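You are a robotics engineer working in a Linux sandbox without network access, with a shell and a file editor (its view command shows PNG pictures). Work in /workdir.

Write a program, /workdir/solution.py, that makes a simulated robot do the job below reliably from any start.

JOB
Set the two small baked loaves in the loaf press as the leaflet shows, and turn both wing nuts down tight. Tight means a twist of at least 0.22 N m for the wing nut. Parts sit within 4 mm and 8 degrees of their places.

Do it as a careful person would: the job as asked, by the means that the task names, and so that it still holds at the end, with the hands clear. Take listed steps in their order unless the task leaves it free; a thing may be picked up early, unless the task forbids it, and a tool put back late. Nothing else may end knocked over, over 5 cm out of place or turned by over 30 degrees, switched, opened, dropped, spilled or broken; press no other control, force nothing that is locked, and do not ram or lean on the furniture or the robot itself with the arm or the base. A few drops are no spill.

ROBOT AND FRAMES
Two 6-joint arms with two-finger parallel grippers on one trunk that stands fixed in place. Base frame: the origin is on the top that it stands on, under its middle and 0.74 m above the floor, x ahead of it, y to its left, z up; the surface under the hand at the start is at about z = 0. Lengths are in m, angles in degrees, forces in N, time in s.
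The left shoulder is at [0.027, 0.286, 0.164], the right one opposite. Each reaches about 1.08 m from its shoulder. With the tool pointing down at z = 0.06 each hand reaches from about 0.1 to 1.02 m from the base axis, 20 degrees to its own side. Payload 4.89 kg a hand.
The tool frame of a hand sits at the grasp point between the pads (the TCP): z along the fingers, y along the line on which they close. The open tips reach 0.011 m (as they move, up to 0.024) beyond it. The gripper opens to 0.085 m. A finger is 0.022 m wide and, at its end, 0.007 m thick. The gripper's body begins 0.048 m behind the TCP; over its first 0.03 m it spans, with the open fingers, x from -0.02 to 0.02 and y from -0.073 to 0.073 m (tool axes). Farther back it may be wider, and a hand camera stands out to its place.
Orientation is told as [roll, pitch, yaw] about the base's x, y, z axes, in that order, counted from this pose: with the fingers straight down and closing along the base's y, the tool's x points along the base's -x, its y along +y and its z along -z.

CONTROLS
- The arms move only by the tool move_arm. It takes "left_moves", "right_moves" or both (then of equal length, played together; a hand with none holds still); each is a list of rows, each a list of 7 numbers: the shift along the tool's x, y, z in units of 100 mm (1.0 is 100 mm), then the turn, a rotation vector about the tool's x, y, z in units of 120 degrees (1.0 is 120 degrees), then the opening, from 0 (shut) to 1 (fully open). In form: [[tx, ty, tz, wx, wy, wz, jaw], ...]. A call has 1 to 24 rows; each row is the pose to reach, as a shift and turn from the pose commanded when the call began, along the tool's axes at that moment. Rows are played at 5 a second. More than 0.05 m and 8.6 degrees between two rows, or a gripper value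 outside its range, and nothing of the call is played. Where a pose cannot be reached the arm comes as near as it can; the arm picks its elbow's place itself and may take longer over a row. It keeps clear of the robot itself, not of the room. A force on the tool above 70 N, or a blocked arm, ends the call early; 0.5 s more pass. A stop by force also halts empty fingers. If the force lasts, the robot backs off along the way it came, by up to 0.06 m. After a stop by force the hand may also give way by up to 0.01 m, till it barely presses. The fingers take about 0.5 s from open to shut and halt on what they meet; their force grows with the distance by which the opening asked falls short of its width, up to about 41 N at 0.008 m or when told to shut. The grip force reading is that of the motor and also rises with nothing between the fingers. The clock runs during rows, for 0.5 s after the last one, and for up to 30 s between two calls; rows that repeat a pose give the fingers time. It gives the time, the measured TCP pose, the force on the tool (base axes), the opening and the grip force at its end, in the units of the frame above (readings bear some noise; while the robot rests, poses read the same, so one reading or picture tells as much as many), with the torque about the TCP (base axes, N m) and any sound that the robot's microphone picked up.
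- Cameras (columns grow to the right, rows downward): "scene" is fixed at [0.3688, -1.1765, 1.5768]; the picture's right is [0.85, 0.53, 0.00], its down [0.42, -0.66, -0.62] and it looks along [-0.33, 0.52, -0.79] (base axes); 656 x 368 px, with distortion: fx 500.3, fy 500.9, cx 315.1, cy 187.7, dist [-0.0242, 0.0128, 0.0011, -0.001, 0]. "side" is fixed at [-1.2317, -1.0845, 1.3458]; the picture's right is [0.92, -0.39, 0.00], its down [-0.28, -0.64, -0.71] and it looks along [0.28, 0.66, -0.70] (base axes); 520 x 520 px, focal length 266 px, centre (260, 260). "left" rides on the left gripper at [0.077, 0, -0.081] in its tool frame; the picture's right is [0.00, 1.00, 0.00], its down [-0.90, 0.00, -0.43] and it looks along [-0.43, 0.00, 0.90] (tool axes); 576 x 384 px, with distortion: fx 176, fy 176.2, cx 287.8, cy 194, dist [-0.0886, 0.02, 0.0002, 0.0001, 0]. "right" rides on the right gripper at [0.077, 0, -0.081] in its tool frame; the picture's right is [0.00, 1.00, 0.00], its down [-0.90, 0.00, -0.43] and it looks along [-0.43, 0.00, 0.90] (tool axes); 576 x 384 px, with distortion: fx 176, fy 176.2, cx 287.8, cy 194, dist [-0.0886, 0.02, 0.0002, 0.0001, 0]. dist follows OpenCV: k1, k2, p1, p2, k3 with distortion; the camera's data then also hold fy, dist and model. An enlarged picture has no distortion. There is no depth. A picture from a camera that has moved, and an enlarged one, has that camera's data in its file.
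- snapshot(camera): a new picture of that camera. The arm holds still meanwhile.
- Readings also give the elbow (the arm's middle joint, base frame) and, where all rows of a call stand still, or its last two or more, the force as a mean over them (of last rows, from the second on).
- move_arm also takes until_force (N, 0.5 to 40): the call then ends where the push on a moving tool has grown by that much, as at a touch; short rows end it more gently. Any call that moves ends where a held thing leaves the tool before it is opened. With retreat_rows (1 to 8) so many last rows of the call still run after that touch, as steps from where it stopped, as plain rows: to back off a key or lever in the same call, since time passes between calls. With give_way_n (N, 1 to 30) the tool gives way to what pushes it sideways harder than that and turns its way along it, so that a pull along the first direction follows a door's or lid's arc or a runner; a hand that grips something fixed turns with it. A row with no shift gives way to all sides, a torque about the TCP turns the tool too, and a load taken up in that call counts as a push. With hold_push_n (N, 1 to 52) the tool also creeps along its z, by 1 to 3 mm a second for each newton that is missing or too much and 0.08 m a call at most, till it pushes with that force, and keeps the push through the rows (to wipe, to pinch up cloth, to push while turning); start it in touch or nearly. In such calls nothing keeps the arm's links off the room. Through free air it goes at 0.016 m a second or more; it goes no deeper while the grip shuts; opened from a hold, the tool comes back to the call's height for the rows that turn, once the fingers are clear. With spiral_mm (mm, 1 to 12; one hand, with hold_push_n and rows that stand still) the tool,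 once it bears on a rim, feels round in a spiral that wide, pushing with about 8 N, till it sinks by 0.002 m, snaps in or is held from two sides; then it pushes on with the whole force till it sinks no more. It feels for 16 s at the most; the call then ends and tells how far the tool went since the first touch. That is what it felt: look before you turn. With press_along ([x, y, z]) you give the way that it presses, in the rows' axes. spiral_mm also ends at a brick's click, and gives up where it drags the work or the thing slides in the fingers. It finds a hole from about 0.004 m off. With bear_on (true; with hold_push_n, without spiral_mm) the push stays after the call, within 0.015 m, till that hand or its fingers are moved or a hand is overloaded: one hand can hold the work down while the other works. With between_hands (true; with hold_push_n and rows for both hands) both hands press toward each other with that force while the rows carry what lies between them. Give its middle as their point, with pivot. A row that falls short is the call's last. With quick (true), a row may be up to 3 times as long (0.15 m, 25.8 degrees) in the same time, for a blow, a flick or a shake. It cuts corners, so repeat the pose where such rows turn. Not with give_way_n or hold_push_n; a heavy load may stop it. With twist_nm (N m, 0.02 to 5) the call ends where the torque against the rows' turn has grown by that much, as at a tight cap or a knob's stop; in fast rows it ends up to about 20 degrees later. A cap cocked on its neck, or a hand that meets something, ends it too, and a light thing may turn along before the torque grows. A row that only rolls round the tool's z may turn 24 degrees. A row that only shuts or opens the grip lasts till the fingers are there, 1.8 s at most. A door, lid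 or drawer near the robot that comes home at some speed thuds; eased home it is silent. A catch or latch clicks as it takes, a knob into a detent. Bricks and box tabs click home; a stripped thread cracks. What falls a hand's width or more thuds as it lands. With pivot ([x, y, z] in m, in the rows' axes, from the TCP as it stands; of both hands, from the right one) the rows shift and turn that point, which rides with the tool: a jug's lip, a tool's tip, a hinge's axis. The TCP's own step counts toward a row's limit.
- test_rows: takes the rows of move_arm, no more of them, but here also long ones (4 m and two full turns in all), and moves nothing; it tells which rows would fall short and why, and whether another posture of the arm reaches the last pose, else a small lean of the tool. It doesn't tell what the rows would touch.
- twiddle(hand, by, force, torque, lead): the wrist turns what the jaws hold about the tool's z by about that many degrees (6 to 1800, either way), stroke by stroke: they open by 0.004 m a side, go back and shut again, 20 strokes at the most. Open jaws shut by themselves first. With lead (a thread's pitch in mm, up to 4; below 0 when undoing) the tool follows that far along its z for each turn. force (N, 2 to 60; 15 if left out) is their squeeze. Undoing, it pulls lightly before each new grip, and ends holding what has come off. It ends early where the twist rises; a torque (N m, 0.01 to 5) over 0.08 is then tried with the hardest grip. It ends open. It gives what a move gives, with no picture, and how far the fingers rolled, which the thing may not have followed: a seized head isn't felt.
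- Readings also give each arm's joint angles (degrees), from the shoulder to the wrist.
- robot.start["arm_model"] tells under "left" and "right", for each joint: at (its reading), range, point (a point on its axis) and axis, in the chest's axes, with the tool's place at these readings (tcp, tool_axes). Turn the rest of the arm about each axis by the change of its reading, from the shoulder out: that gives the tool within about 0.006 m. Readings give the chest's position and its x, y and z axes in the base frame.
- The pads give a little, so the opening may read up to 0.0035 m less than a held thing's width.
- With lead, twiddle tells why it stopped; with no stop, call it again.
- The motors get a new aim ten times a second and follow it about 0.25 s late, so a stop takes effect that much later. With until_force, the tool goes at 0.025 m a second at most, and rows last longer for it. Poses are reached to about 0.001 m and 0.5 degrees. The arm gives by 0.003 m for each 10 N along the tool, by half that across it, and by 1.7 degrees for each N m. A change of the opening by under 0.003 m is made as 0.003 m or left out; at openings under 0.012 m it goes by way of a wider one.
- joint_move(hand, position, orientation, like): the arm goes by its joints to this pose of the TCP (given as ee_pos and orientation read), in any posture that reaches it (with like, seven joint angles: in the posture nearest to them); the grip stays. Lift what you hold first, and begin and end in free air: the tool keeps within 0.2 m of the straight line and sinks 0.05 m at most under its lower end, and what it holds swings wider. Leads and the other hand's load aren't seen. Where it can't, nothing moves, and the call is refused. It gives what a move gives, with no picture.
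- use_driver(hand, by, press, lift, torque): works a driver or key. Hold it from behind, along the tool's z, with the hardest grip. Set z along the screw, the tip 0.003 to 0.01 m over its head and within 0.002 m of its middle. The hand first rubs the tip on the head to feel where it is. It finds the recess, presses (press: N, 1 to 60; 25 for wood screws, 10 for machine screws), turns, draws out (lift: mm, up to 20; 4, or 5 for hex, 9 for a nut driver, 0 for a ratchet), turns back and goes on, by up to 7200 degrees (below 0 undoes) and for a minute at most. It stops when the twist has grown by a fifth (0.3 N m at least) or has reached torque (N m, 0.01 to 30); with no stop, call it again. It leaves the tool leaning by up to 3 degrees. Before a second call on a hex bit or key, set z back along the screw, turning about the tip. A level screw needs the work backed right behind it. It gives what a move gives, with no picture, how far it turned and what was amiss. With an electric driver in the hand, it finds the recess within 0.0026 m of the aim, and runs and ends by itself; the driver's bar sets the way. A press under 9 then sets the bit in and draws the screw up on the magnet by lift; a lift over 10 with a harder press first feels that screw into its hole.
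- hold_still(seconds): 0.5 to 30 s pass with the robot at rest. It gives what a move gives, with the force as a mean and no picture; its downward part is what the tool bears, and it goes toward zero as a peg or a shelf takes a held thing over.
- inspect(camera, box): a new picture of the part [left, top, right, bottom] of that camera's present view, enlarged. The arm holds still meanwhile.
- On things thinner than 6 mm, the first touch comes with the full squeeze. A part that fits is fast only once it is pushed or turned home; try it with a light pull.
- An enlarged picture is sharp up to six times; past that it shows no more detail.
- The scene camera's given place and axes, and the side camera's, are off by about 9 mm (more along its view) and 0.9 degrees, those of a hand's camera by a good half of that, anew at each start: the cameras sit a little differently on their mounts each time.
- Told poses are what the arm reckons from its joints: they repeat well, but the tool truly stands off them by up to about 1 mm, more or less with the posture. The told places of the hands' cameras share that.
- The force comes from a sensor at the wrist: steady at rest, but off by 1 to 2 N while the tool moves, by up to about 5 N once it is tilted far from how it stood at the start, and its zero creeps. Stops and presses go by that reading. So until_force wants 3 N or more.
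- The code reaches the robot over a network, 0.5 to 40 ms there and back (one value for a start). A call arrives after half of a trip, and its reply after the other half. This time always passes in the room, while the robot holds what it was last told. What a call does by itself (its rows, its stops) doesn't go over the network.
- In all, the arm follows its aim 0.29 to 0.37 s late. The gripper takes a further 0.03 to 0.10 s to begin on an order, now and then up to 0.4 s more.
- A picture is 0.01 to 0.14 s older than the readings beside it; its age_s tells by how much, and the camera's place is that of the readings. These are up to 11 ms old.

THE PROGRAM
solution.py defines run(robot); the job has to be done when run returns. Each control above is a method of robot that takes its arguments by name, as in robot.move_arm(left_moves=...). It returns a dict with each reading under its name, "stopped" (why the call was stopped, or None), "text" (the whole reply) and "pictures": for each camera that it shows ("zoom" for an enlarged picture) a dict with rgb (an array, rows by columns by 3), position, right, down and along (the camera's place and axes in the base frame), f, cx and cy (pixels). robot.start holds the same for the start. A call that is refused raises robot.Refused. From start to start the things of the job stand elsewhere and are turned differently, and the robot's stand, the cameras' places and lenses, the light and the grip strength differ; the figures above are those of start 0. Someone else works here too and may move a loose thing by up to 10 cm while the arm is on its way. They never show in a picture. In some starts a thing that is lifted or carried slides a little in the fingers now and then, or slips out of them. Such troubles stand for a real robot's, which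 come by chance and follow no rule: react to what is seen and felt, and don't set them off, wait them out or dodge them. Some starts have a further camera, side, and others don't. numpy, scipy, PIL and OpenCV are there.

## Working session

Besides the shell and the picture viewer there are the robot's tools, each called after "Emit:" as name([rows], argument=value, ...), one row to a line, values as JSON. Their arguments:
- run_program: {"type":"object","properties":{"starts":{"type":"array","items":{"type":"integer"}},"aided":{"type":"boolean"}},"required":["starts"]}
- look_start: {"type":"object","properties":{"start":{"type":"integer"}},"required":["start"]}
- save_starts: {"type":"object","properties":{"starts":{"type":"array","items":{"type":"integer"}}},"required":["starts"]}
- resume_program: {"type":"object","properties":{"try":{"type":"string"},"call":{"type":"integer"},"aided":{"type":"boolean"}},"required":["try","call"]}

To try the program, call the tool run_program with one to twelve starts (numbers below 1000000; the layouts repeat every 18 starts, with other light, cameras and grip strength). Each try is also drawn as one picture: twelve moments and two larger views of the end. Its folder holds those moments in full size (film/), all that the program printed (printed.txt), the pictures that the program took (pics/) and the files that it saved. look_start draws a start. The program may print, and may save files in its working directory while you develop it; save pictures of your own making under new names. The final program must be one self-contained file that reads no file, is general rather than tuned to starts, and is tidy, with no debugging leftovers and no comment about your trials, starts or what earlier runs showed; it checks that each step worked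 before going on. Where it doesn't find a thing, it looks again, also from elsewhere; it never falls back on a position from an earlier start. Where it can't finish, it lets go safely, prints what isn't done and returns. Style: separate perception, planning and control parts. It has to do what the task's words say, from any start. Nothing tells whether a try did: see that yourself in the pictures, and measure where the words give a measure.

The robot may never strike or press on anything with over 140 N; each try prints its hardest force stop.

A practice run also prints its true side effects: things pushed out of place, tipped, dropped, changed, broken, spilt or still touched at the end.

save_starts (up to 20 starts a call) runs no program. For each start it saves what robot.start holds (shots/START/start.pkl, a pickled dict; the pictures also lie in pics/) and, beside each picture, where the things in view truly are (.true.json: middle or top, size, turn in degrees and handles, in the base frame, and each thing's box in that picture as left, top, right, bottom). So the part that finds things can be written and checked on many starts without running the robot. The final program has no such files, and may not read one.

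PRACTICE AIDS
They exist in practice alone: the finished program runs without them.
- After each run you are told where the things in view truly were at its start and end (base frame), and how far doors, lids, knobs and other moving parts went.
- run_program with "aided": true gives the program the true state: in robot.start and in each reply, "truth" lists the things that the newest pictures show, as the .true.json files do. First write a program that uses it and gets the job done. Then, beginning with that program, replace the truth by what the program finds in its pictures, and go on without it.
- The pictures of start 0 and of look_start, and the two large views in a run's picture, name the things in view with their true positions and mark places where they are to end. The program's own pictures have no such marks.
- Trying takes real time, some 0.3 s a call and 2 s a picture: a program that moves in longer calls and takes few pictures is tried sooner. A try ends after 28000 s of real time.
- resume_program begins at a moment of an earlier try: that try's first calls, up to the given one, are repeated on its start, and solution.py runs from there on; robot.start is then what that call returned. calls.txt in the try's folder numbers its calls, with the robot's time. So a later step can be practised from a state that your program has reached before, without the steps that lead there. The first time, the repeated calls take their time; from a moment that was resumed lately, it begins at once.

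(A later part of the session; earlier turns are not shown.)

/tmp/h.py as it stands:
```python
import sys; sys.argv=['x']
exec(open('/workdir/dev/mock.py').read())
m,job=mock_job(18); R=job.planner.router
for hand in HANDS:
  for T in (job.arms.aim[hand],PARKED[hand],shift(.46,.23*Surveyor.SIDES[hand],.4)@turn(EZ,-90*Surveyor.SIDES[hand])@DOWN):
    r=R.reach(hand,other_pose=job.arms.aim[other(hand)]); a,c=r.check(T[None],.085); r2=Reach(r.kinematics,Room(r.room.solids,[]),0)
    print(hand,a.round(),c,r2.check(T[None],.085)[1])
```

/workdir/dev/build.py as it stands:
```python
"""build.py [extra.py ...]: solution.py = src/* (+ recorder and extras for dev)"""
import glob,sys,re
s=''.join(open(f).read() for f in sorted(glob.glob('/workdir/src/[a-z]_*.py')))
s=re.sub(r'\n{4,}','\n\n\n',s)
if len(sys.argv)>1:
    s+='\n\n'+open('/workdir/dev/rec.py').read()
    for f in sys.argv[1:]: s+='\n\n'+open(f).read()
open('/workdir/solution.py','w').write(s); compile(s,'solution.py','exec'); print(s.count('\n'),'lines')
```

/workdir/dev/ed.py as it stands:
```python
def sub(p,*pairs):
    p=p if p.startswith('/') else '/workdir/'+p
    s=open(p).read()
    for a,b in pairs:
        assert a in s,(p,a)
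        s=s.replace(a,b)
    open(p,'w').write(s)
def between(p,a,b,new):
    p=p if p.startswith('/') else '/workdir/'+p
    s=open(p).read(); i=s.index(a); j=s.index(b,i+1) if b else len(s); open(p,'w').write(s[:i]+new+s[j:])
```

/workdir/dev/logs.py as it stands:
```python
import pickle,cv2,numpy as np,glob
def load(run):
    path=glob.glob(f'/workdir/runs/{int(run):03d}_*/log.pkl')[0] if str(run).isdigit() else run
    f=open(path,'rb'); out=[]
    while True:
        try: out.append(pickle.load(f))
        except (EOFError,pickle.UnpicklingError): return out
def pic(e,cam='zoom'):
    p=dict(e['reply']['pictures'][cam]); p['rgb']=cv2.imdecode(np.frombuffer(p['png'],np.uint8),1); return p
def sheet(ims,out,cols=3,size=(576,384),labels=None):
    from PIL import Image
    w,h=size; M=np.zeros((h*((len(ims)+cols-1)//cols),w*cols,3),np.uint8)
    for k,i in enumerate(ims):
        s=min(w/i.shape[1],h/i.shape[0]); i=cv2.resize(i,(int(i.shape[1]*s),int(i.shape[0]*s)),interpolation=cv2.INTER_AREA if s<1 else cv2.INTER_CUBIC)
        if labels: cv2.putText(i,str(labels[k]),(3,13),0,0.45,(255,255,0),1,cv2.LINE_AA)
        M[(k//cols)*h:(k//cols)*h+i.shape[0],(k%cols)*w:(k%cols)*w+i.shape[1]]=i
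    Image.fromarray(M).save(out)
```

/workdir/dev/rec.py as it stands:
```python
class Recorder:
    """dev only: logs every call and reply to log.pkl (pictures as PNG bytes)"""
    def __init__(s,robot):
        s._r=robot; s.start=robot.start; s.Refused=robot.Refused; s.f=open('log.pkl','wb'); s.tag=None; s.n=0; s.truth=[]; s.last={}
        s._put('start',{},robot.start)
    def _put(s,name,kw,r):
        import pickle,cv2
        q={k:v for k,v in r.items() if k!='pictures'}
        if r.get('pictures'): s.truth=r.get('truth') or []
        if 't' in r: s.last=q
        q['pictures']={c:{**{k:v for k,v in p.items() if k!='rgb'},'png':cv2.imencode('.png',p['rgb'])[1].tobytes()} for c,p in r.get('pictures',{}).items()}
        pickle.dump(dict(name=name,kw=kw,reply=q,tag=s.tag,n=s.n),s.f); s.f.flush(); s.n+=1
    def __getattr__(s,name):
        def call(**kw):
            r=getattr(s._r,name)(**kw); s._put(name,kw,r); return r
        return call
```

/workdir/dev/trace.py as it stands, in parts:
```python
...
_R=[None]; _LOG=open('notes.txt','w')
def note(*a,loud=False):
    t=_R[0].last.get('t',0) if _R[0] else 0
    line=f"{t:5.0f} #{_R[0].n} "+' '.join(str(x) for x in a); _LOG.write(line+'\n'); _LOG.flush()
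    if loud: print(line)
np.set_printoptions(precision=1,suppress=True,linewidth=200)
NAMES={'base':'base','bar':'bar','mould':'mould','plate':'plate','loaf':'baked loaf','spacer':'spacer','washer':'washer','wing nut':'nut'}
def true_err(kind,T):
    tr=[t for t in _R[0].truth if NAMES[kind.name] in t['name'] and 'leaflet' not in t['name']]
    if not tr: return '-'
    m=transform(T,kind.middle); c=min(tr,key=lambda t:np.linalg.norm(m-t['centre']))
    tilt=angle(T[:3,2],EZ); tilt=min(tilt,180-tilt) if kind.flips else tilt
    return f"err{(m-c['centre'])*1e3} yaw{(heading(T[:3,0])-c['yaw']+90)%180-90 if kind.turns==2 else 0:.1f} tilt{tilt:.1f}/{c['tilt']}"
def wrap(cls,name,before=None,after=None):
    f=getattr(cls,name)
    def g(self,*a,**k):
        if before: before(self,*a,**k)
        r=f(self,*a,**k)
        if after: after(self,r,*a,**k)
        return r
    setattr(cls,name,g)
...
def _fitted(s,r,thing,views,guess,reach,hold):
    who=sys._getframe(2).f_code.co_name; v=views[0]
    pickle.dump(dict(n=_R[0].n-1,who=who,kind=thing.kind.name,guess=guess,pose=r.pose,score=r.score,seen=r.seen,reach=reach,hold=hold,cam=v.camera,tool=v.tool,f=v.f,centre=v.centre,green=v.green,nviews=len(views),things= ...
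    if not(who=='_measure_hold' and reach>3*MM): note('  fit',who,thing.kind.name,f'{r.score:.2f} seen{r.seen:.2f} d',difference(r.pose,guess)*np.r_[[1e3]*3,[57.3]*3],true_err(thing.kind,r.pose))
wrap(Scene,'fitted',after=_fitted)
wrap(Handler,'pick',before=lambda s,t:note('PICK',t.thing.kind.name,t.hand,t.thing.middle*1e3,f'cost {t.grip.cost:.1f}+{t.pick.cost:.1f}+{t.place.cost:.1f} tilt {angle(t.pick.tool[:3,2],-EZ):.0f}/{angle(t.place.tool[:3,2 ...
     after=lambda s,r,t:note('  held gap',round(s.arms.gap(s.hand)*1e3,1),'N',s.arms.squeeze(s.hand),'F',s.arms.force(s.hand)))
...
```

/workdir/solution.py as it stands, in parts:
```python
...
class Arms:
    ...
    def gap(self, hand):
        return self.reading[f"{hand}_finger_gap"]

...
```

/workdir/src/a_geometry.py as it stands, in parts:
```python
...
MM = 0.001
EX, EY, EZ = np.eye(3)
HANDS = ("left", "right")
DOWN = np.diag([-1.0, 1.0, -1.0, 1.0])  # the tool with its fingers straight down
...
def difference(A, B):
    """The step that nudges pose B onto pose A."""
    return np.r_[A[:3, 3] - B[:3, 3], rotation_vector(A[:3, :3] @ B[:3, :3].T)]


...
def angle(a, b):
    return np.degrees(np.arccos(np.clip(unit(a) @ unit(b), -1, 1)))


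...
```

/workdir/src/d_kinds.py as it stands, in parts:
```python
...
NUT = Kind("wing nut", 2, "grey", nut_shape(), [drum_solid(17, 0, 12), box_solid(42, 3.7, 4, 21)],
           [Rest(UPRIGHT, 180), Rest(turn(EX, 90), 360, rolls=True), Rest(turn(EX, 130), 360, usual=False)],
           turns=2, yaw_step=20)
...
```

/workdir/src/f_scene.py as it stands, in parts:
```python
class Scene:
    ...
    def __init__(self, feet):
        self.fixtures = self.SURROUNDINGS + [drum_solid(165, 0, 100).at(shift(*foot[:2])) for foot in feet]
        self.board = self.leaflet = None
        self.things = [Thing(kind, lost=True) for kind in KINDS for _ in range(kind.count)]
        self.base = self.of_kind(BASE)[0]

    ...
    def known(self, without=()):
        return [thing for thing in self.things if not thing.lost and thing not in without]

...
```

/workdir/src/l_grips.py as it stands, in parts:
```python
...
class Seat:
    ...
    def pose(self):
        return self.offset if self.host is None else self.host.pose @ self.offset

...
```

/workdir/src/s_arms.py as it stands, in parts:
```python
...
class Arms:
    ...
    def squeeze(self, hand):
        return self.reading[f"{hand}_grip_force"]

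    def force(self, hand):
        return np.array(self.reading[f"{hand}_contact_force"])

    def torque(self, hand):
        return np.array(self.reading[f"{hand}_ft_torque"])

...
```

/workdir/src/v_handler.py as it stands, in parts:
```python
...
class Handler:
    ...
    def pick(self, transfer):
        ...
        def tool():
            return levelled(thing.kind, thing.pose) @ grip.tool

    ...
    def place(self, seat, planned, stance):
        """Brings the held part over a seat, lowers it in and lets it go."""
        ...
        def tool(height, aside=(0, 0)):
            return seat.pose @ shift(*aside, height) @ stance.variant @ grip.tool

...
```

```bash
cd /workdir && sed -i 's/drum_solid(165, 0, 100)/drum_solid(165, 0, 55)/' src/f_scene.py && python3 /tmp/h.py; (python3 dev/mock.py 18 19 20 21 22 23 > /tmp/m1.txt 2>&1 &  python3 dev/mock.py 24 25 26 30 31 33 > /tmp/m2.txt 2>&1; wait); cat /tmp/m1.txt /tmp/m2.txt
```

```text
left [[14.  4. 89. 93. 90. 14.]] [0.03] [0.03]
left [[  6. -21.  73.  52.  90. -84.]] [0.03] [0.03]
left [[  8.  -9.  90.  81.  90. -82.]] [0.03] [0.03]
right [[ -1.  13.  87. 100.  90.  -2.]] [0.03] [0.03]
right [[  6. -21.  73.  52.  90. -84.]] [0.03] [0.03]
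right [[  8.  -9.  90.  81.  90. -82.]] [0.03] [0.03]
18  bas:l*[[0.036 0.004] 14] mou:l mou:l loa:r loa:r pla:r pla:r spa:l spa:l bar:l was:l was:l win:l win:r(3.7,30/60) | rows 2645 calls 458 cpu 32
19  bas:l*[[0.051 0.004] 84] mou:l mou:l loa:l loa:r pla:r pla:r spa:l spa:l(1.4,30/30) bar:l was:l was:l win:l(3.9,30/60) win:r(3.7,32/60) | rows 2676 calls 459 cpu 34
20  mou:l mou:l loa:r loa:r pla:r pla:r spa:l spa:l(1.3,30/30) bar:l was:l was:l win:l(3.5,30/60) win:l(3.9,30/60) | rows 2589 calls 441 cpu 30
21  bas:l*[[0.047 0.016] 14] mou:l mou:l loa:r loa:r pla:r pla:r spa:l spa:l(3.1,46/45) bar:l was:l was:l win:l(3.9,14/75) win:l(4.0,30/60) | rows 2606 calls 454 cpu 31
22  mou:l mou:l loa:r loa:r pla:r pla:r spa:l spa:l(1.9,22/45) bar:l was:l was:l win:l(3.9,31/60) win:l(6.4,45/45) | rows 2593 calls 440 cpu 26
Setback: no hand can take a spacer where it lies.
Setback: no hand can take a spacer where it lies.
   UNFINISHED the spacers no hand can take a spacer where it lies
23  mou:l mou:l loa:l loa:r pla:r pla:r | rows 817 calls 147 cpu 51
24  mou:l mou:l loa:r loa:r pla:r pla:r spa:l spa:l(3.1,46/45) bar:l was:l was:l win:l(3.5,31/60) win:r(3.7,31/60) | rows 2566 calls 437 cpu 31
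25  mou:l mou:l loa:r loa:r pla:r pla:r spa:l spa:l(2.8,45/45) bar:l was:l was:l win:l win:r | rows 2549 calls 438 cpu 30
26  bas:r*[[0.056 0.002] 23] mou:l mou:l loa:r loa:r pla:r pla:r spa:l spa:l(3.2,46/45) bar:l was:l was:r win:r win:r(3.9,30/60) | rows 2613 calls 455 cpu 31
30  bas:r*[[ 0.048 -0.001] 17] mou:l mou:l loa:r loa:r pla:r pla:r spa:l spa:l bar:l was:l was:l win:l(3.6,29/60) win:l(4.1,30/60) | rows 2662 calls 455 cpu 34
31  bas:l*[[0.062 0.001] 29] mou:l mou:l loa:r loa:r pla:r pla:r spa:l spa:l(3.1,46/45) bar:l was:l was:l win:l(3.4,28/60) win:l(3.9,29/60) | rows 2636 calls 457 cpu 32
Setback: no hand can take a wing nut where it lies.
Setback: no hand can take a wing nut where it lies.
   UNFINISHED the wing nuts no hand can take a wing nut where it lies
33  bas:l*[[ 0.062 -0.022] 20] mou:l mou:l loa:r loa:r pla:r pla:r spa:l spa:l(3.1,46/45) bar:l was:l was:l win:l(4.0,30/60) | rows 1351 calls 266 cpu 31
```

```bash
cd /workdir && python3 - <<'E'
exec(open('dev/ed.py').read())
between('dev/trace.py',"wrap(Handler,'pick'",None,'''wrap(Handler,'pick',before=lambda s,t:note('PICK',t.thing.kind.name,t.hand,t.thing.middle*1e3,f'cost {t.grip.cost:.1f}+{t.pick.cost:.1f}+{t.place.cost:.1f} tilt {angle(t.pick.tool[:3,2],-EZ):.0f}/{angle(t.place.tool[:3,2],-EZ):.0f}','STAGE'*(t.seat.host is None)),
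     after=lambda s,r,t:note('  held gap',round(s.arms.gap(s.hand)*1e3,1),'N',s.arms.squeeze(s.hand),'F',s.arms.force(s.hand)))
wrap(Handler,'_measure_hold',before=lambda s,v:setattr(s,'_b',s.mover.load.in_hand),after=lambda s,r,v:note('  in hand d',difference(s.mover.load.in_hand,s._b)*np.r_[[1e3]*3,[57.3]*3]))
wrap(Handler,'put_down',before=lambda s:note('PUT DOWN'))
wrap(Mover,'feel',before=lambda s,h,*a:setattr(s,'_f',s.arms.force(h)),after=lambda s,r,h,T,*a:note('  feel',r,'left',(s.arms.pose(h)-T)[:3,3]*1e3,'dF',s.arms.force(h)-s._f))
wrap(Mover,'rehearses',after=lambda s,r,t:r or note('  rehearsal fails',t.thing.kind.name,t.hand,round(t.cost,1)))
wrap(Arms,'can_play',after=lambda s,r,h,p:r or note('  cannot play',_R[0].text[:150]))
wrap(Surveyor,'search',before=lambda s,t:note('SEARCH',t.kind.name,None if t.pose is None else t.middle*1e3),after=lambda s,r,t:note('  found',t.middle*1e3,true_err(t.kind,t.pose)))
wrap(Surveyor,'refresh',before=lambda s:note('REFRESH'),after=lambda s,r:note('  lost',[t.kind.name for t in s.scene.things if t.lost]))
wrap(Surveyor,'survey',after=lambda s,r:note('SURVEYED',[t.kind.name for t in s.scene.things if t.lost],[(s.cameras[h].mount-s.cameras[h].told_mount)[:3,3]*1e3 for h in HANDS]))
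wrap(Screwing,'_look',after=lambda s,r:note('  nut height',round(s.height*1e3,1),'yaw',round(s.yaw),true_err(NUT,s.nut.pose)))
wrap(Screwing,'_turn',after=lambda s,r,g,a,b,step,**k:step<20 and note('  turn',round(a),round(b),k or '',(r or '')[-30:],'tw',s.arms.torque(s.handler.hand)[2],'F',s.arms.force(s.handler.hand),'h',round(s.height*1e3,1),'gap',round(s.arms.gap(s.handler.hand)*1e3,1)))
_print=print
def print(*a):
    _print(*a)
    if a and not str(a[0]).startswith(' '): note('>>>',*a)
_run=run
def run(robot):
    t0=time.time(); _R[0]=robot=Recorder(robot)
    try: _run(robot)
    except Exception: traceback.print_exc(file=_LOG); _print(traceback.format_exc(limit=-1,chain=False)[-300:])
    note('END real',round(time.time()-t0))
''')
sub('dev/trace.py',("if not(who=='_measure_hold' and reach>3*MM):","if not(who=='_measure_hold' and reach>3*MM) and who!='<genexpr>':"),
 ("    pickle.dump(dict(","    pickle.dump(dict("),("for t in s.things]","for t in s.known()]"),("    if loud: print(line)\n",""))
sub('dev/rec.py',("        if 't' in r: s.last=q","        s.text=r.get('text','')\n        if 't' in r: s.last=q"))
E
python3 dev/build.py dev/trace.py
```

```text
2321 lines
```

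Emit:
run_program(starts=[36,38,39,40,42,43], aided=true)

```text
start 36: the program ran to its end; ended at 711 s after 664 calls; force stops 0; side effects: pr loaf0 broken; pr loaf1 broken; picture: runs/015_start36/film.png
truly, at the start (base frame, m): press base middle [0.202, 0.012, 0.078], turned -99.0 degrees; press bar middle [0.397, 0.045, 0.019], turned -90.0 degrees; press mould middle [0.463, 0.392, 0.038], turned -85.0 degrees; small baked loaf middle [0.38, -0.195, 0.032], turned -87.0 degrees; pressing plate middle [0.461, -0.141, 0.027], turned -105.0 degrees; wooden spacer middle [0.215, 0.211, 0.027], turned 89.0 degrees; black washer middle [0.47, 0.185, 0.022], turned -90.0 degrees; press mould middle [0.401, 0.278, 0.039], turned 159.0 degrees; small baked loaf middle [0.272, -0.256, 0.032], turned 41.0 degrees; pressing plate middle [0.441, -0.301, 0.025], turned -53.0 degrees; wooden spacer middle [0.237, 0.354, 0.027], turned 123.0 degrees; black washer middle [0.47, 0.13, 0.022], turned -90.0 degrees; wing nut middle [0.47, 0.065, 0.023], turned -90.0 degrees; wing nut middle [0.439, 0.044, 0.02], turned -88.0 degrees; loaf press leaflet middle [0.626, 0.037, 0.133], turned -90.0 degrees; green board middle [0.365, 0.045, 0.013], turned -90.0 degrees
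truly, at the end (base frame, m): press base middle [0.251, 0.016, 0.08], turned -90.0 degrees; press bar middle [0.397, 0.045, 0.019], turned -90.0 degrees; press mould middle [0.252, -0.035, 0.057], turned -90.0 degrees; small baked loaf middle [0.252, -0.035, 0.054], turned -91.0 degrees; pressing plate middle [0.461, -0.141, 0.027], turned -105.0 degrees; wooden spacer middle [0.215, 0.211, 0.027], turned 89.0 degrees; black washer middle [0.47, 0.185, 0.022], turned -90.0 degrees; press mould middle [0.252, 0.067, 0.057], turned 90.0 degrees; small baked loaf middle [0.25, 0.068, 0.054], turned 89.0 degrees; pressing plate middle [0.441, -0.302, 0.025], turned -53.0 degrees; wooden spacer middle [0.237, 0.354, 0.027], turned 123.0 degrees; black washer middle [0.47, 0.13, 0.022], turned -90.0 degrees; wing nut middle [0.47, 0.065, 0.023], turned -90.0 degrees; wing nut middle [0.439, 0.044, 0.02], turned -88.0 degrees
Setback: a mould does not go into its place.
Setback: a loaf is not between the fingers.
Setback: a loaf is not between the fingers.
Setback: a loaf is not between the fingers.
Setback: a loaf does not sit right.
Setback: a loaf is not between the fingers.
Setback: a loaf is not between the fingers.
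Setback: a loaf is not between the fingers.
Setback: a loaf is not between the fingers.
Setback: no hand can take a loaf where it lies.
Setback: no hand can take a loaf where it lies.
Setback: no hand can take a loaf where it lies.
Setback: no hand can take a loaf where it lies.
Not done, because no hand can take a loaf where it lies: the loaves, the pressing plates, the spacers, the bar, the washers, the wing nuts, tightening the wing nuts.

start 38: the program ran to its end; ended at 1002 s after 1030 calls; force stops 1, the hardest at 70 N; side effects: none; picture: runs/015_start38/film.png
truly, at the start (base frame, m): press base middle [0.245, 0.095, 0.08], turned -90.0 degrees; press bar middle [0.347, 0.095, 0.019], turned -90.0 degrees; press mould middle [0.415, 0.34, 0.039], turned -92.0 degrees; small baked loaf middle [0.33, -0.268, 0.027], turned 136.0 degrees; pressing plate middle [0.423, -0.06, 0.027], turned -90.0 degrees; wooden spacer middle [0.256, 0.296, 0.027], turned -90.0 degrees; black washer middle [0.42, 0.235, 0.022], turned -90.0 degrees; press mould middle [0.32, 0.34, 0.039], turned -88.0 degrees; small baked loaf middle [0.131, -0.025, 0.02], turned 85.0 degrees; pressing plate middle [0.457, -0.204, 0.027], turned 70.0 degrees; wooden spacer middle [0.161, 0.299, 0.027], turned -81.0 degrees; black washer middle [0.42, 0.18, 0.022], turned -90.0 degrees; wing nut middle [0.346, -0.089, 0.021], turned 97.0 degrees; wing nut middle [0.418, 0.08, 0.021], turned -35.0 degrees; loaf press leaflet middle [0.575, 0.095, 0.133], turned -90.0 degrees; green board middle [0.315, 0.095, 0.013], turned -90.0 degrees
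truly, at the end (base frame, m): press base middle [0.245, 0.095, 0.08], turned -90.0 degrees; press bar middle [0.245, 0.095, 0.119], turned -90.0 degrees; press mould middle [0.245, 0.147, 0.057], turned 90.0 degrees; small baked loaf middle [0.245, 0.041, 0.054], turned -91.0 degrees; pressing plate middle [0.245, 0.146, 0.089], turned -90.0 degrees; wooden spacer middle [0.245, 0.146, 0.097], turned -143.0 degrees; black washer middle [0.245, 0.22, 0.128], turned -98.0 degrees; press mould middle [0.245, 0.043, 0.057], turned 90.0 degrees; small baked loaf middle [0.245, 0.145, 0.054], turned 90.0 degrees; pressing plate middle [0.246, 0.042, 0.088], turned 90.0 degrees; wooden spacer middle [0.247, 0.042, 0.097], turned -23.0 degrees; black washer middle [0.246, -0.03, 0.128], turned -119.0 degrees; wing nut middle [0.245, 0.22, 0.148], turned -73.0 degrees; wing nut middle [0.124, -0.199, 0.008], turned -2.0 degrees; green board middle [0.315, 0.095, 0.013], turned -90.0 degrees
Setback: a mould does not go into its place.
Setback: a wing nut is not between the fingers.
Setback: a base is not where it was.
Setback: a wing nut is not between the fingers.
Setback: a wing nut is not between the fingers.
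Setback: the fingers met something on the way to a wing nut.
Setback: the fingers met something on the way to a wing nut.
Setback: the right hand finds no free way.
Setback: the fingers met something on the way to a wing nut.
Setback: the fingers met something on the way to a wing nut.
Setback: the fingers met something on the way to a wing nut.
Setback: the fingers met something on the way to a wing nut.
Setback: the fingers met something on the way to a wing nut.
Not done, because the fingers met something on the way to a wing nut: the wing nuts, tightening the wing nuts.
While clearing the hands: the right hand finds no free way.

start 39: the program ran to its end; ended at 1383 s after 1119 calls; force stops 0; side effects: none; picture: runs/015_start39/film.png
truly, at the start (base frame, m): press base middle [0.192, 0.018, 0.077], turned -80.0 degrees; press bar middle [0.397, 0.045, 0.019], turned -90.0 degrees; press mould middle [0.477, 0.372, 0.039], turned -2.0 degrees; small baked loaf middle [0.38, -0.195, 0.032], turned -87.0 degrees; pressing plate middle [0.473, -0.11, 0.027], turned -90.0 degrees; wooden spacer middle [0.192, 0.235, 0.015], turned -66.0 degrees; black washer middle [0.47, 0.185, 0.022], turned -90.0 degrees; press mould middle [0.425, 0.281, 0.039], turned 15.0 degrees; small baked loaf middle [0.198, -0.184, 0.029], turned -158.0 degrees; pressing plate middle [0.453, -0.309, 0.024], turned -117.0 degrees; wooden spacer middle [0.18, 0.354, 0.015], turned -85.0 degrees; black washer middle [0.47, 0.13, 0.022], turned -90.0 degrees; wing nut middle [0.449, 0.063, 0.021], turned 104.0 degrees; wing nut middle [0.493, -0.038, 0.021], turned 137.0 degrees; loaf press leaflet middle [0.625, 0.045, 0.133], turned -90.0 degrees; green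 board middle [0.365, 0.045, 0.013], turned -90.0 degrees
truly, at the end (base frame, m): press base middle [0.25, 0.035, 0.08], turned -90.0 degrees; press bar middle [0.251, 0.035, 0.119], turned -90.0 degrees; press mould middle [0.251, 0.086, 0.057], turned -90.0 degrees; small baked loaf middle [0.25, -0.018, 0.054], turned -89.0 degrees; pressing plate middle [0.253, 0.087, 0.088], turned -90.0 degrees; wooden spacer middle [0.253, 0.087, 0.097], turned -128.0 degrees; black washer middle [0.251, 0.161, 0.128], turned -102.0 degrees; press mould middle [0.251, -0.017, 0.057], turned 90.0 degrees; small baked loaf middle [0.251, 0.088, 0.054], turned -90.0 degrees; pressing plate middle [0.252, -0.018, 0.088], turned -90.0 degrees; wooden spacer middle [0.253, -0.018, 0.097], turned -174.0 degrees; black washer middle [0.251, -0.089, 0.128], turned -138.0 degrees; wing nut middle [0.25, -0.09, 0.141], turned -84.0 degrees; wing nut middle [0.25, 0.16, 0.141], turned 22.0 degrees
Setback: a base is not where it was.
Setback: a plate does not sit right.
Setback: a base is not where it was.
Setback: the left hand was stopped on its way.
Setback: a wing nut is not between the fingers.
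Setback: a base is not to be found.
Setback: a wing nut is not between the fingers.
Setback: a base is not where it was.
Setback: the robot refused a move: row 1 steps farther than a row can; nothing moved.
The loaves are in the press, and both wing nuts are tight.

start 40: the program ran to its end; ended at 847 s after 915 calls; force stops 0; side effects: none; picture: runs/015_start40/film.png
truly, at the start (base frame, m): press base middle [0.252, -0.033, 0.08], turned -101.0 degrees; press bar middle [0.397, -0.005, 0.019], turned -90.0 degrees; press mould middle [0.503, 0.307, 0.039], turned 170.0 degrees; small baked loaf middle [0.498, -0.287, 0.032], turned -166.0 degrees; pressing plate middle [0.47, -0.085, 0.027], turned 71.0 degrees; wooden spacer middle [0.25, 0.31, 0.027], turned 110.0 degrees; black washer middle [0.47, 0.135, 0.022], turned -90.0 degrees; press mould middle [0.365, 0.267, 0.039], turned 86.0 degrees; small baked loaf middle [0.213, -0.288, 0.032], turned -72.0 degrees; pressing plate middle [0.4, -0.35, 0.026], turned 73.0 degrees; wooden spacer middle [0.192, 0.304, 0.02], turned 141.0 degrees; black washer middle [0.47, 0.08, 0.022], turned -90.0 degrees; wing nut middle [0.321, 0.161, 0.02], turned 43.0 degrees; wing nut middle [0.36, -0.041, 0.02], turned 90.0 degrees; loaf press leaflet middle [0.625, -0.005, 0.133], turned -90.0 degrees; green board middle [0.365, -0.005, 0.013], turned -90.0 degrees
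truly, at the end (base frame, m): press base middle [0.252, -0.033, 0.08], turned -101.0 degrees; press bar middle [0.397, -0.005, 0.019], turned -90.0 degrees; press mould middle [0.262, 0.018, 0.057], turned 79.0 degrees; small baked loaf middle [0.241, -0.082, 0.054], turned -103.0 degrees; pressing plate middle [0.47, -0.085, 0.027], turned 71.0 degrees; wooden spacer middle [0.25, 0.31, 0.027], turned 110.0 degrees; black washer middle [0.47, 0.135, 0.022], turned -90.0 degrees; press mould middle [0.242, -0.084, 0.057], turned -101.0 degrees; small baked loaf middle [0.213, -0.288, 0.032], turned -72.0 degrees; pressing plate middle [0.4, -0.351, 0.026], turned 73.0 degrees; wooden spacer middle [0.192, 0.304, 0.02], turned 141.0 degrees; black washer middle [0.47, 0.08, 0.022], turned -90.0 degrees; wing nut middle [0.321, 0.161, 0.02], turned 43.0 degrees; wing nut middle [0.36, -0.041, 0.02], turned 90.0 degrees
Setback: the right hand was stopped on its way.
Setback: a loaf is not where it was.
Setback: a loaf does not sit right.
Setback: a loaf is not to be found.
Setback: a loaf is not to be found.
Setback: a loaf is not to be found.
Setback: a loaf is not to be found.
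Setback: a loaf is not to be found.
Setback: a loaf is not to be found.
Setback: a loaf is not to be found.
Setback: a loaf is not to be found.
Setback: a loaf is not to be found.
Not done, because a loaf is not to be found: the loaves, the pressing plates, the spacers, the bar, the washers, the wing nuts, tightening the wing nuts.

start 42: the program ran to its end; ended at 1135 s after 965 calls; force stops 0; side effects: none; picture: runs/015_start42/film.png
truly, at the start (base frame, m): press base middle [0.295, 0.045, 0.08], turned -90.0 degrees; press bar middle [0.397, 0.045, 0.019], turned -90.0 degrees; press mould middle [0.47, 0.332, 0.039], turned 148.0 degrees; small baked loaf middle [0.38, -0.195, 0.032], turned -87.0 degrees; pressing plate middle [0.473, -0.11, 0.027], turned -90.0 degrees; wooden spacer middle [0.191, 0.239, 0.02], turned 174.0 degrees; black washer middle [0.47, 0.185, 0.022], turned -90.0 degrees; press mould middle [0.34, 0.332, 0.039], turned 142.0 degrees; small baked loaf middle [0.241, -0.162, 0.032], turned -149.0 degrees; pressing plate middle [0.542, -0.252, 0.023], turned -40.0 degrees; wooden spacer middle [0.172, 0.324, 0.015], turned -92.0 degrees; black washer middle [0.47, 0.13, 0.022], turned -90.0 degrees; wing nut middle [0.458, 0.045, 0.02], turned 28.0 degrees; wing nut middle [0.336, 0.244, 0.02], turned 164.0 degrees; loaf press leaflet middle [0.625, 0.045, 0.133], turned -90.0 degrees; green board middle [0.365, 0.045, 0.013], turned -90.0 degrees
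truly, at the end (base frame, m): press base middle [0.295, 0.046, 0.08], turned -90.0 degrees; press bar middle [0.296, 0.046, 0.119], turned -90.0 degrees; press mould middle [0.296, 0.097, 0.057], turned 90.0 degrees; small baked loaf middle [0.296, -0.008, 0.054], turned -91.0 degrees; pressing plate middle [0.296, 0.096, 0.089], turned -91.0 degrees; wooden spacer middle [0.296, 0.096, 0.097], turned -128.0 degrees; black washer middle [0.296, 0.171, 0.128], turned -110.0 degrees; press mould middle [0.295, -0.007, 0.057], turned 89.0 degrees; small baked loaf middle [0.297, 0.099, 0.054], turned -90.0 degrees; pressing plate middle [0.296, -0.006, 0.088], turned 89.0 degrees; black washer middle [0.295, -0.079, 0.128], turned -114.0 degrees; wing nut middle [0.295, -0.079, 0.141], turned -90.0 degrees; wing nut middle [0.295, 0.171, 0.141], turned -135.0 degrees
Setback: a base is not where it was.
Setback: a wing nut is not between the fingers.
Setback: the robot refused a move: row 1 steps farther than a row can; nothing moved.
Setback: the robot refused a move: row 1 steps farther than a row can; nothing moved.
Setback: the robot refused a move: row 1 steps farther than a row can; nothing moved.
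Setback: a wing nut is not yet tight.
The loaves are in the press, and both wing nuts are tight.

start 43: the program ran to its end; ended at 1052 s after 1100 calls; force stops 0; side effects: none; picture: runs/015_start43/film.png
truly, at the start (base frame, m): press base middle [0.195, -0.005, 0.08], turned -90.0 degrees; press bar middle [0.297, -0.005, 0.019], turned -90.0 degrees; press mould middle [0.406, 0.327, 0.039], turned 90.0 degrees; small baked loaf middle [0.35, -0.326, 0.032], turned 64.0 degrees; pressing plate middle [0.373, -0.16, 0.027], turned -90.0 degrees; wooden spacer middle [0.152, 0.334, 0.027], turned -136.0 degrees; black washer middle [0.37, 0.135, 0.022], turned -90.0 degrees; press mould middle [0.258, 0.228, 0.039], turned -66.0 degrees; small baked loaf middle [0.145, -0.243, 0.032], turned 137.0 degrees; pressing plate middle [0.462, -0.289, 0.021], turned -144.0 degrees; wooden spacer middle [0.093, 0.092, 0.02], turned -85.0 degrees; black washer middle [0.37, 0.08, 0.022], turned -90.0 degrees; wing nut middle [0.37, 0.015, 0.023], turned -90.0 degrees; wing nut middle [0.37, -0.061, 0.023], turned -90.0 degrees; loaf press leaflet middle [0.525, -0.005, 0.133], turned -90.0 degrees; green board middle [0.265, -0.005, 0.013], turned -90.0 degrees
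truly, at the end (base frame, m): press base middle [0.195, -0.005, 0.08], turned -90.0 degrees; press bar middle [0.297, -0.005, 0.019], turned -90.0 degrees; press mould middle [0.195, -0.057, 0.057], turned -90.0 degrees; small baked loaf middle [0.195, -0.057, 0.054], turned 89.0 degrees; pressing plate middle [0.195, 0.045, 0.089], turned -90.0 degrees; wooden spacer middle [0.152, 0.334, 0.027], turned -136.0 degrees; black washer middle [0.37, 0.135, 0.022], turned -90.0 degrees; press mould middle [0.195, 0.046, 0.057], turned -90.0 degrees; small baked loaf middle [0.195, 0.045, 0.054], turned -90.0 degrees; pressing plate middle [0.195, -0.057, 0.089], turned -90.0 degrees; wooden spacer middle [0.093, 0.092, 0.02], turned -85.0 degrees; black washer middle [0.37, 0.08, 0.022], turned -90.0 degrees; wing nut middle [0.37, 0.015, 0.023], turned -90.0 degrees; wing nut middle [0.37, -0.061, 0.023], turned -90.0 degrees
Setback: the left hand finds no free way.
Setback: a base is not where it was.
Setback: a loaf is not between the fingers.
Setback: a plate does not sit right.
Setback: a plate does not sit right.
Setback: a plate does not sit right.
Setback: a plate is not to be found.
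Setback: a plate is not to be found.
Setback: a plate is not to be found.
Setback: a plate is not to be found.
Setback: a plate is not to be found.
Setback: a plate is not to be found.
Setback: a plate is not to be found.
Setback: a plate is not to be found.
Setback: a plate is not to be found.
Not done, because a plate is not to be found: the pressing plates, the spacers, the bar, the washers, the wing nuts, tightening the wing nuts.
```

```bash
cd /workdir && cut -c1-190 runs/015_start36/notes.txt | sed -n 1,95p
```

```text
   75 #80 SURVEYED [] [array([-11.7,  -3. ,  11.2]), array([3.9, 1.1, 0.5])]
  107 #84 PICK base left [201.8  11.7  77.7] cost 0.0+0.2+0.2 tilt 10/0 STAGE
  113 #88   fit refit base 0.56 seen0.68 d [-1.1 -1.   0.7  0.2 -0.1 -0.1] err[-1.4 -1.5  0.4] yaw-0.3 tilt10.2/10
  117 #90   feel False left [0.4 0.5 0.6] dF [ 0.1 -0.5 -0.1]
  118 #92   fit refit base 0.59 seen0.55 d [-0.3 -0.2  0.2 -0.   0.3 -0. ] err[-1.4 -1.6  0.6] yaw-0.3 tilt9.9/10
  118 #92   fit refit base 0.57 seen0.62 d [ 0.1  0.1 -0.   0.1 -0.2  0. ] err[-1.4 -1.6  0.5] yaw-0.3 tilt10.1/10
  122 #95   held gap 65.9 N 32.0 F [  0.4   0.  -15. ]
  125 #99   fit _measure_hold base 0.60 seen0.53 d [-1.   0.5 -0.6 -0.1 -0.  -0.1] err[-1.7 -1.7  0.9] yaw-0.1 tilt0.4/1
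  125 #99   in hand d [ 0.5 -1.   0.6 -0.  -0.1  0.1]
  127 #102   fit _measure_hold base 0.60 seen0.53 d [-0. -0. -0. -0. -0. -0.] err[-1.8 -1.5  1.2] yaw-0.1 tilt0.1/0
  127 #102   in hand d [-0. -0.  0. -0. -0.  0.]
  130 #104   feel True left [ 0.2 -0.2  2.1] dF [-0.2 -0.2  1.8]
  134 #108   fit refit base 0.57 seen0.65 d [ 0.4  0.2  0.5  0.1 -0.1  0. ] err[-1.  -1.7  0.5] yaw-0.1 tilt0.3/0
  134 #109 PICK mould left [401.3 277.   38.9] cost 0.0+0.0+0.1 tilt 1/0 
  140 #113   fit refit mould 0.57 seen1.00 d [-0.4 -0.4  0.   0.1  0.1 -0.4] err[-0.  -1.4 -0. ] yaw0.1 tilt0.9/0
  144 #115   feel False left [ 0.3  0.2 -0.4] dF [-0.2  0.1  0.7]
  145 #117   fit refit mould 0.58 seen1.00 d [ 0.1 -0.2 -0.   0.1  0.1  0.2] err[ 0.1 -1.7 -0.1] yaw0.3 tilt0.8/0
  145 #117   fit refit mould 0.58 seen1.00 d [-0.1  0.2  0.1  0.1  0.1 -0. ] err[ 0.  -1.5 -0. ] yaw0.3 tilt0.8/0
  150 #120   held gap 57.9 N 31.4 F [-0.2  0.3 -1.5]
  156 #124   fit _measure_hold mould 0.59 seen0.96 d [-0.4 -0.2 -0.7 -0.2 -1.  -0.1] err[-1.4 -1.  -0.1] yaw-0.1 tilt0.9/1
  156 #124   in hand d [-0.2 -0.4  0.7 -1.  -0.2  0.1]
  156 #124   fit measure_host base 0.36 seen0.27 d [-0.2  0.3 -0.   0.  -0.  -0. ] err[-1.2 -1.4  0.4] yaw-0.1 tilt0.3/0
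  158 #127   fit _measure_hold mould 0.60 seen0.96 d [-0.1 -0.2 -0.1 -0.1  0.2 -0. ] err[-1.  -1.  -0.7] yaw-0.1 tilt0.3/0
  158 #127   in hand d [-0.2 -0.1  0.1  0.2 -0.1  0. ]
  158 #127   fit measure_host base 0.60 seen0.23 d [ 0.  -0.3  0.  -0.  -0.   0. ] err[-1.2 -1.7  0.5] yaw-0.1 tilt0.3/0
  162 #129   feel True left [0.7 0.1 1. ] dF [-0.4  0.3  0.5]
  166 #133   fit check_seat mould 0.70 seen0.93 d [-0.2  0.9  0.7  0.6  0.   0. ] err[-1.5 -0.   0.4] yaw-0.2 tilt0.7/0
  166 #134   cannot play left hand would fall short: row 10, 11, 12, 13 (row 10: joint 6 at its end (1 is at the shoulder); short by 0.01 m and 108.0 degrees; another posture 
  166 #135   cannot play left hand would fall short: row 10, 11, 12, 13 (row 10: joint 6 at its end (1 is at the shoulder); short by 0.01 m and 108.0 degrees; another posture 
  166 #136   cannot play left hand would fall short: row 9, 10, 11, 12, 13 (row 9: joint 6 at its end (1 is at the shoulder); short by 0.009 m and 108.0 degrees; another postu
  166 #137   cannot play left hand would fall short: row 9, 10, 11, 12, 13 (row 9: joint 6 at its end (1 is at the shoulder); short by 0.01 m and 108.0 degrees; another postur
  166 #138   cannot play left hand would fall short: row 8, 9, 10, 11, 12, 13 (row 8: joint 6 at its end (1 is at the shoulder); short by 0.024 m and 109.0 degrees; another po
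  166 #139   cannot play left hand would fall short: row 8, 9, 10, 11, 12, 13 (row 8: joint 6 at its end (1 is at the shoulder); short by 0.021 m and 107.0 degrees; another po
  166 #140   cannot play left hand would fall short: row 10, 11, 12, 13, 14 (row 10: joint 6 at its end (1 is at the shoulder); short by 0.01 m and 108.0 degrees; another post
  166 #141   cannot play left hand would fall short: row 10, 11, 12, 13, 14 (row 10: joint 6 at its end (1 is at the shoulder); short by 0.01 m and 108.0 degrees; another post
  166 #142   cannot play left hand would fall short: row 9, 10, 11, 12, 13, 14 (row 9: joint 6 at its end (1 is at the shoulder); short by 0.009 m and 108.0 degrees; another p
  166 #143   cannot play left hand would fall short: row 9, 10, 11, 12, 13, 14 (row 9: joint 6 at its end (1 is at the shoulder); short by 0.01 m and 108.0 degrees; another po
  166 #144   cannot play left hand would fall short: row 8, 9, 10, 11, 12, 13, 14 (row 8: joint 6 at its end (1 is at the shoulder); short by 0.024 m and 109.0 degrees; anothe
  166 #145   cannot play left hand would fall short: row 8, 9, 10, 11, 12, 13, 14 (row 8: joint 6 at its end (1 is at the shoulder); short by 0.021 m and 107.0 degrees; anothe
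  166 #145   rehearsal fails mould left 0.3
  166 #146   cannot play left hand would fall short: row 10, 11, 12, 13 (row 10: joint 6 at its end (1 is at the shoulder); short by 0.01 m and 108.0 degrees; another posture 
  166 #147   cannot play left hand would fall short: row 10, 11, 12, 13 (row 10: joint 6 at its end (1 is at the shoulder); short by 0.01 m and 108.0 degrees; another posture 
  166 #148   cannot play left hand would fall short: row 9, 10, 11, 12, 13 (row 9: joint 6 at its end (1 is at the shoulder); short by 0.009 m and 108.0 degrees; another postu
  166 #149   cannot play left hand would fall short: row 9, 10, 11, 12, 13 (row 9: joint 6 at its end (1 is at the shoulder); short by 0.01 m and 108.0 degrees; another postur
  166 #150   cannot play left hand would fall short: row 8, 9, 10, 11, 12, 13 (row 8: joint 6 at its end (1 is at the shoulder); short by 0.024 m and 109.0 degrees; another po
  166 #151   cannot play left hand would fall short: row 8, 9, 10, 11, 12, 13 (row 8: joint 6 at its end (1 is at the shoulder); short by 0.021 m and 107.0 degrees; another po
  166 #152   cannot play left hand would fall short: row 10, 11, 12, 13, 14 (row 10: joint 6 at its end (1 is at the shoulder); short by 0.01 m and 108.0 degrees; another post
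  166 #153   cannot play left hand would fall short: row 10, 11, 12, 13, 14 (row 10: joint 6 at its end (1 is at the shoulder); short by 0.01 m and 108.0 degrees; another post
  166 #154   cannot play left hand would fall short: row 9, 10, 11, 12, 13, 14 (row 9: joint 6 at its end (1 is at the shoulder); short by 0.009 m and 108.0 degrees; another p
  166 #155   cannot play left hand would fall short: row 9, 10, 11, 12, 13, 14 (row 9: joint 6 at its end (1 is at the shoulder); short by 0.01 m and 108.0 degrees; another po
  166 #156   cannot play left hand would fall short: row 8, 9, 10, 11, 12, 13, 14 (row 8: joint 6 at its end (1 is at the shoulder); short by 0.024 m and 109.0 degrees; anothe
  166 #157   cannot play left hand would fall short: row 8, 9, 10, 11, 12, 13, 14 (row 8: joint 6 at its end (1 is at the shoulder); short by 0.021 m and 107.0 degrees; anothe
  166 #157   rehearsal fails mould left 0.3
  166 #158 PICK mould left [463.4 390.8  39.1] cost 0.0+0.0+0.5 tilt 2/15 
  172 #162   fit refit mould 0.67 seen1.00 d [-1.6 -1.8 -1.1 -1.6  0.5 -0.4] err[-0.9 -2.3 -0.2] yaw-0.3 tilt16.2/14
  176 #164   feel False left [0.2 0.1 0.6] dF [-0.6  0.2 -0.2]
  177 #166   fit refit mould 0.79 seen1.00 d [ 0.4  0.2 -0.9  1.4 -0.6  0.4] err[-0.8 -2.8 -0.8] yaw-0.1 tilt14.7/14
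  177 #166   fit refit mould 0.71 seen1.00 d [-0.1  0.3 -0.   0.2  0.2 -0.3] err[-0.8 -2.6 -0.8] yaw-0.3 tilt14.5/14
  181 #169   held gap 57.9 N 31.3 F [-0.2  0.2 -1.4]
  190 #174   fit _measure_hold mould 0.67 seen0.92 d [ 0.2 -1.1 -0.5 -1.5  1.5 -0.4] err[-0.   1.5 -0.5] yaw-0.6 tilt1.7/0
  190 #174   in hand d [ 1.  -0.2  0.7 -1.6  1.5  0. ]
  190 #174   fit measure_host base 0.37 seen0.19 d [-1.6  1.6  0.1 -0.   0.   1.5] err[-2.8 -0.1  0.6] yaw1.4 tilt0.3/0
  193 #177   fit _measure_hold mould 0.72 seen0.91 d [ 0.1  0.8 -0.3  0.8  0.1  0.1] err[ 0.1  1.4 -1.2] yaw-0.5 tilt0.9/2
  193 #177   in hand d [-0.8 -0.1  0.1 -0.  -0.8 -0.1]
  193 #177   fit measure_host base 0.61 seen0.12 d [ 0.3  0.8  0.1 -0.   0.   0. ] err[-2.4  0.8  0.6] yaw1.4 tilt0.3/0
  196 #179   feel True left [ 0.1 -0.7  5.9] dF [0.1 0.  2.1]
  198 #181   feel True left [ 0.  -0.7  6.3] dF [ 0.  -0.1  0.3]
  201 #183   feel True left [ 0.3 -0.1  6.4] dF [-0.1  0.   0.7]
  203 #185   feel True left [ 0.1 -0.5  5.9] dF [0.1 0.  1.2]
  206 #187   feel True left [-0.3 -0.9  5.8] dF [-0.5 -0.2  1.7]
  209 #189   feel True left [-0.2 -0.5  6. ] dF [0.3 0.  2. ]
  211 #191   feel True left [-0.3 -0.9  5.8] dF [-0.4  0.4  1.9]
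  214 #193   feel True left [-0.3  0.   5.8] dF [-0.2  0.1  1.7]
  216 #195   feel True left [-0.6 -1.1  5.7] dF [0.2 0.3 2.2]
  219 #197   feel True left [-0.7 -0.9  5.7] dF [0.1 0.6 1.4]
  222 #199   feel True left [-0.9 -0.8  6. ] dF [0.3 0.1 2.1]
  224 #201   feel True left [-1.2 -0.5  5.7] dF [-0.2 -0.2  1.8]
  227 #203   feel True left [-1.4 -0.5  5.9] dF [ 0.3 -0.6  1.7]
  227 #203 >>> Setback: a mould does not go into its place.
  229 #205 PUT DOWN
  229 #206   cannot play left hand would fall short: row 19, 20, 21, 22, 23, 24 (row 19: joint 6 at its end (1 is at the shoulder); short by 0.001 m and 103.0 degrees; another
  229 #207   cannot play left hand would fall short: row 19, 20, 21, 22, 23, 24 (row 19: joint 6 at its end (1 is at the shoulder); short by 0.001 m and 103.0 degrees; another
  229 #208   cannot play left hand would fall short: row 18, 19, 20, 21, 22, 23, 24 (row 18: joint 6 at its end (1 is at the shoulder); short by 0.003 m and 105.0 degrees; ano
  229 #209   cannot play left hand would fall short: row 18, 19, 20, 21, 22, 23, 24 (row 18: joint 6 at its end (1 is at the shoulder); short by 0.001 m and 103.0 degrees; ano
  229 #210   cannot play left hand would fall short: row 17, 18, 19, 20, 21, 22, 23, 24 (row 17: joint 6 at its end (1 is at the shoulder); short by 0.003 m and 105.0 degrees;
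  229 #211   cannot play left hand would fall short: row 20, 21, 22, 23, 24 (row 20: joint 6 at its end (1 is at the shoulder); short by 0.002 m and 102.0 degrees; another pos
  241 #221   feel False left [ 0.  -0.4  0.5] dF [ 0.8  0.2 -0.2]
  244 #225 PICK mould left [339.9 293.9  38.5] cost 0.0+0.0+0.2 tilt 0/0 
  248 #229   fit refit mould 0.56 seen1.00 d [ 0.3 -0.4 -0.2  0.1 -0.   0.5] err[ 1.2  1.5 -0.7] yaw0.3 tilt0.2/0
  253 #231   feel False left [-0.3 -0.2  0.4] dF [ 0.1 -0.3  0.5]
  254 #233   fit refit mould 0.60 seen1.00 d [-0.1 -0.5  0.1 -0.1  0.  -0.2] err[ 1.1  1.  -0.6] yaw0.1 tilt0.2/0
  254 #233   fit refit mould 0.58 seen1.00 d [ 0.1 -0.1 -0.  -0.2 -0.1  0. ] err[ 1.2  1.  -0.6] yaw0.1 tilt0.4/0
  258 #236   held gap 57.9 N 31.4 F [-0.1  0.1 -1.6]
  267 #241   fit _measure_hold mould 0.61 seen0.96 d [-0.8  0.4 -0.1 -0.3 -0.5 -0.1] err[-1.7 -1.1 -0.6] yaw-0.5 tilt0.5/0
  267 #241   in hand d [ 0.5 -0.8  0.1 -0.5 -0.3  0.1]
```

```bash
cd /workdir && cat dev/pics.py dev/fl.py; python3 dev/pics.py 015_start36 120-180
```

```text
"""pics.py RUNDIR n1 n2 ...: sheet of the zoom pictures at these calls (or range a-b), with last fits drawn"""
import sys; sys.path.insert(0,'/workdir/dev')
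from logs import *
exec(open('/workdir/solution.py').read().split('class Recorder')[0])
import pickle
run=sys.argv[1]; L=load(f'/workdir/runs/{run}/log.pkl'); want=[]
draw='-n' not in sys.argv
for a in sys.argv[2:]:
    if a=='-n': continue
    want+=list(range(int(a.split('-')[0]),int(a.split('-')[-1])+1))
F=[]; f=open(f'/workdir/runs/{run}/fits.pkl','rb')
while True:
    try: F.append(pickle.load(f))
    except Exception: break
KN={k.name:k for k in KINDS}; ims=[];lab=[]
for n in want:
    if n<len(L) and 'zoom' in L[n]['reply'].get('pictures',{}):
        im=pic(L[n])['rgb'].copy(); im=cv2.resize(im,None,fx=1,fy=1); best={}
        for q in F:
            if q['n']==n and (q['kind'] not in best or q['score']>best[q['kind']]['score']+0.06): best[q['kind']]=q
        for q in best.values() if draw else ():
            v=View(im,q['f'],q['centre'],np.eye(4),q['cam']); P,_=KN[q['kind']].shape.outline(transform(inverse(q['pose']),v.eye))
            for p in v.project(transform(q['pose'],P))[0]: cv2.circle(im,(int(p[0]*8),int(p[1]*8)),6,(255,0,255),-1,cv2.LINE_AA,3)
        ims.append(im); lab.append(f"{n} "+' '.join(f"{q['kind']} {q['score']:.2f}" for q in best.values()))
sheet(ims,'/tmp/s.png',cols=3 if len(ims)>4 else 2,size=(528,352) if len(ims)>4 else (720,480),labels=lab)
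import sys; sys.path.insert(0,'/workdir/dev')
from logs import *
import glob,re,pickle
exec(re.sub(r'\n{4,}','\n\n\n',''.join(open(f).read() for f in sorted(glob.glob('/workdir/src/[a-z]_*.py')))))
np.set_printoptions(precision=1,suppress=True,linewidth=200)
KN={k.name:k for k in KINDS}
NAMES={'base':'base','bar':'bar','mould':'mould','plate':'plate','loaf':'baked loaf','spacer':'spacer','washer':'washer','wing nut':'nut'}
def fits(run):
    F=[]; f=open(f'/workdir/runs/{run}/fits.pkl','rb')
    while True:
        try: F.append(pickle.load(f))
        except Exception: return F
def truth(e,kind,T):
    tr=[t for t in e['reply'].get('truth') or [] if NAMES[kind.name] in t['name'] and 'leaflet' not in t['name']]
    m=transform(T,kind.middle)
    return min(tr,key=lambda t:np.linalg.norm(m-t['centre'])) if tr else None
def view_of(L,q,gap=None):
    p=pic(L[q['n']]); v=View(p['rgb'],q['f'],q['centre'],q['tool'],inverse(q['tool'])@q['cam']); v.green=q['green']
    hand=L[q['n']]['kw']['camera']
    if gap is None: gap=next(e['reply'][hand+'_finger_gap'] for e in L[q['n']::-1] if hand+'_finger_gap' in e['reply'])
    v.add_screen(hand_shape(round(gap,3)),v.tool); v.gap=gap
    return v
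def scene_of(q):
    S=Scene([]); S.board,S.leaflet=q['board'],q['leaflet']; S.things=[Thing(KN[k],T) for k,T,_ in q['things']]
    me=[t for t,(_,_,m) in zip(S.things,q['things']) if m]
    return S,(me[0] if me else None)
```

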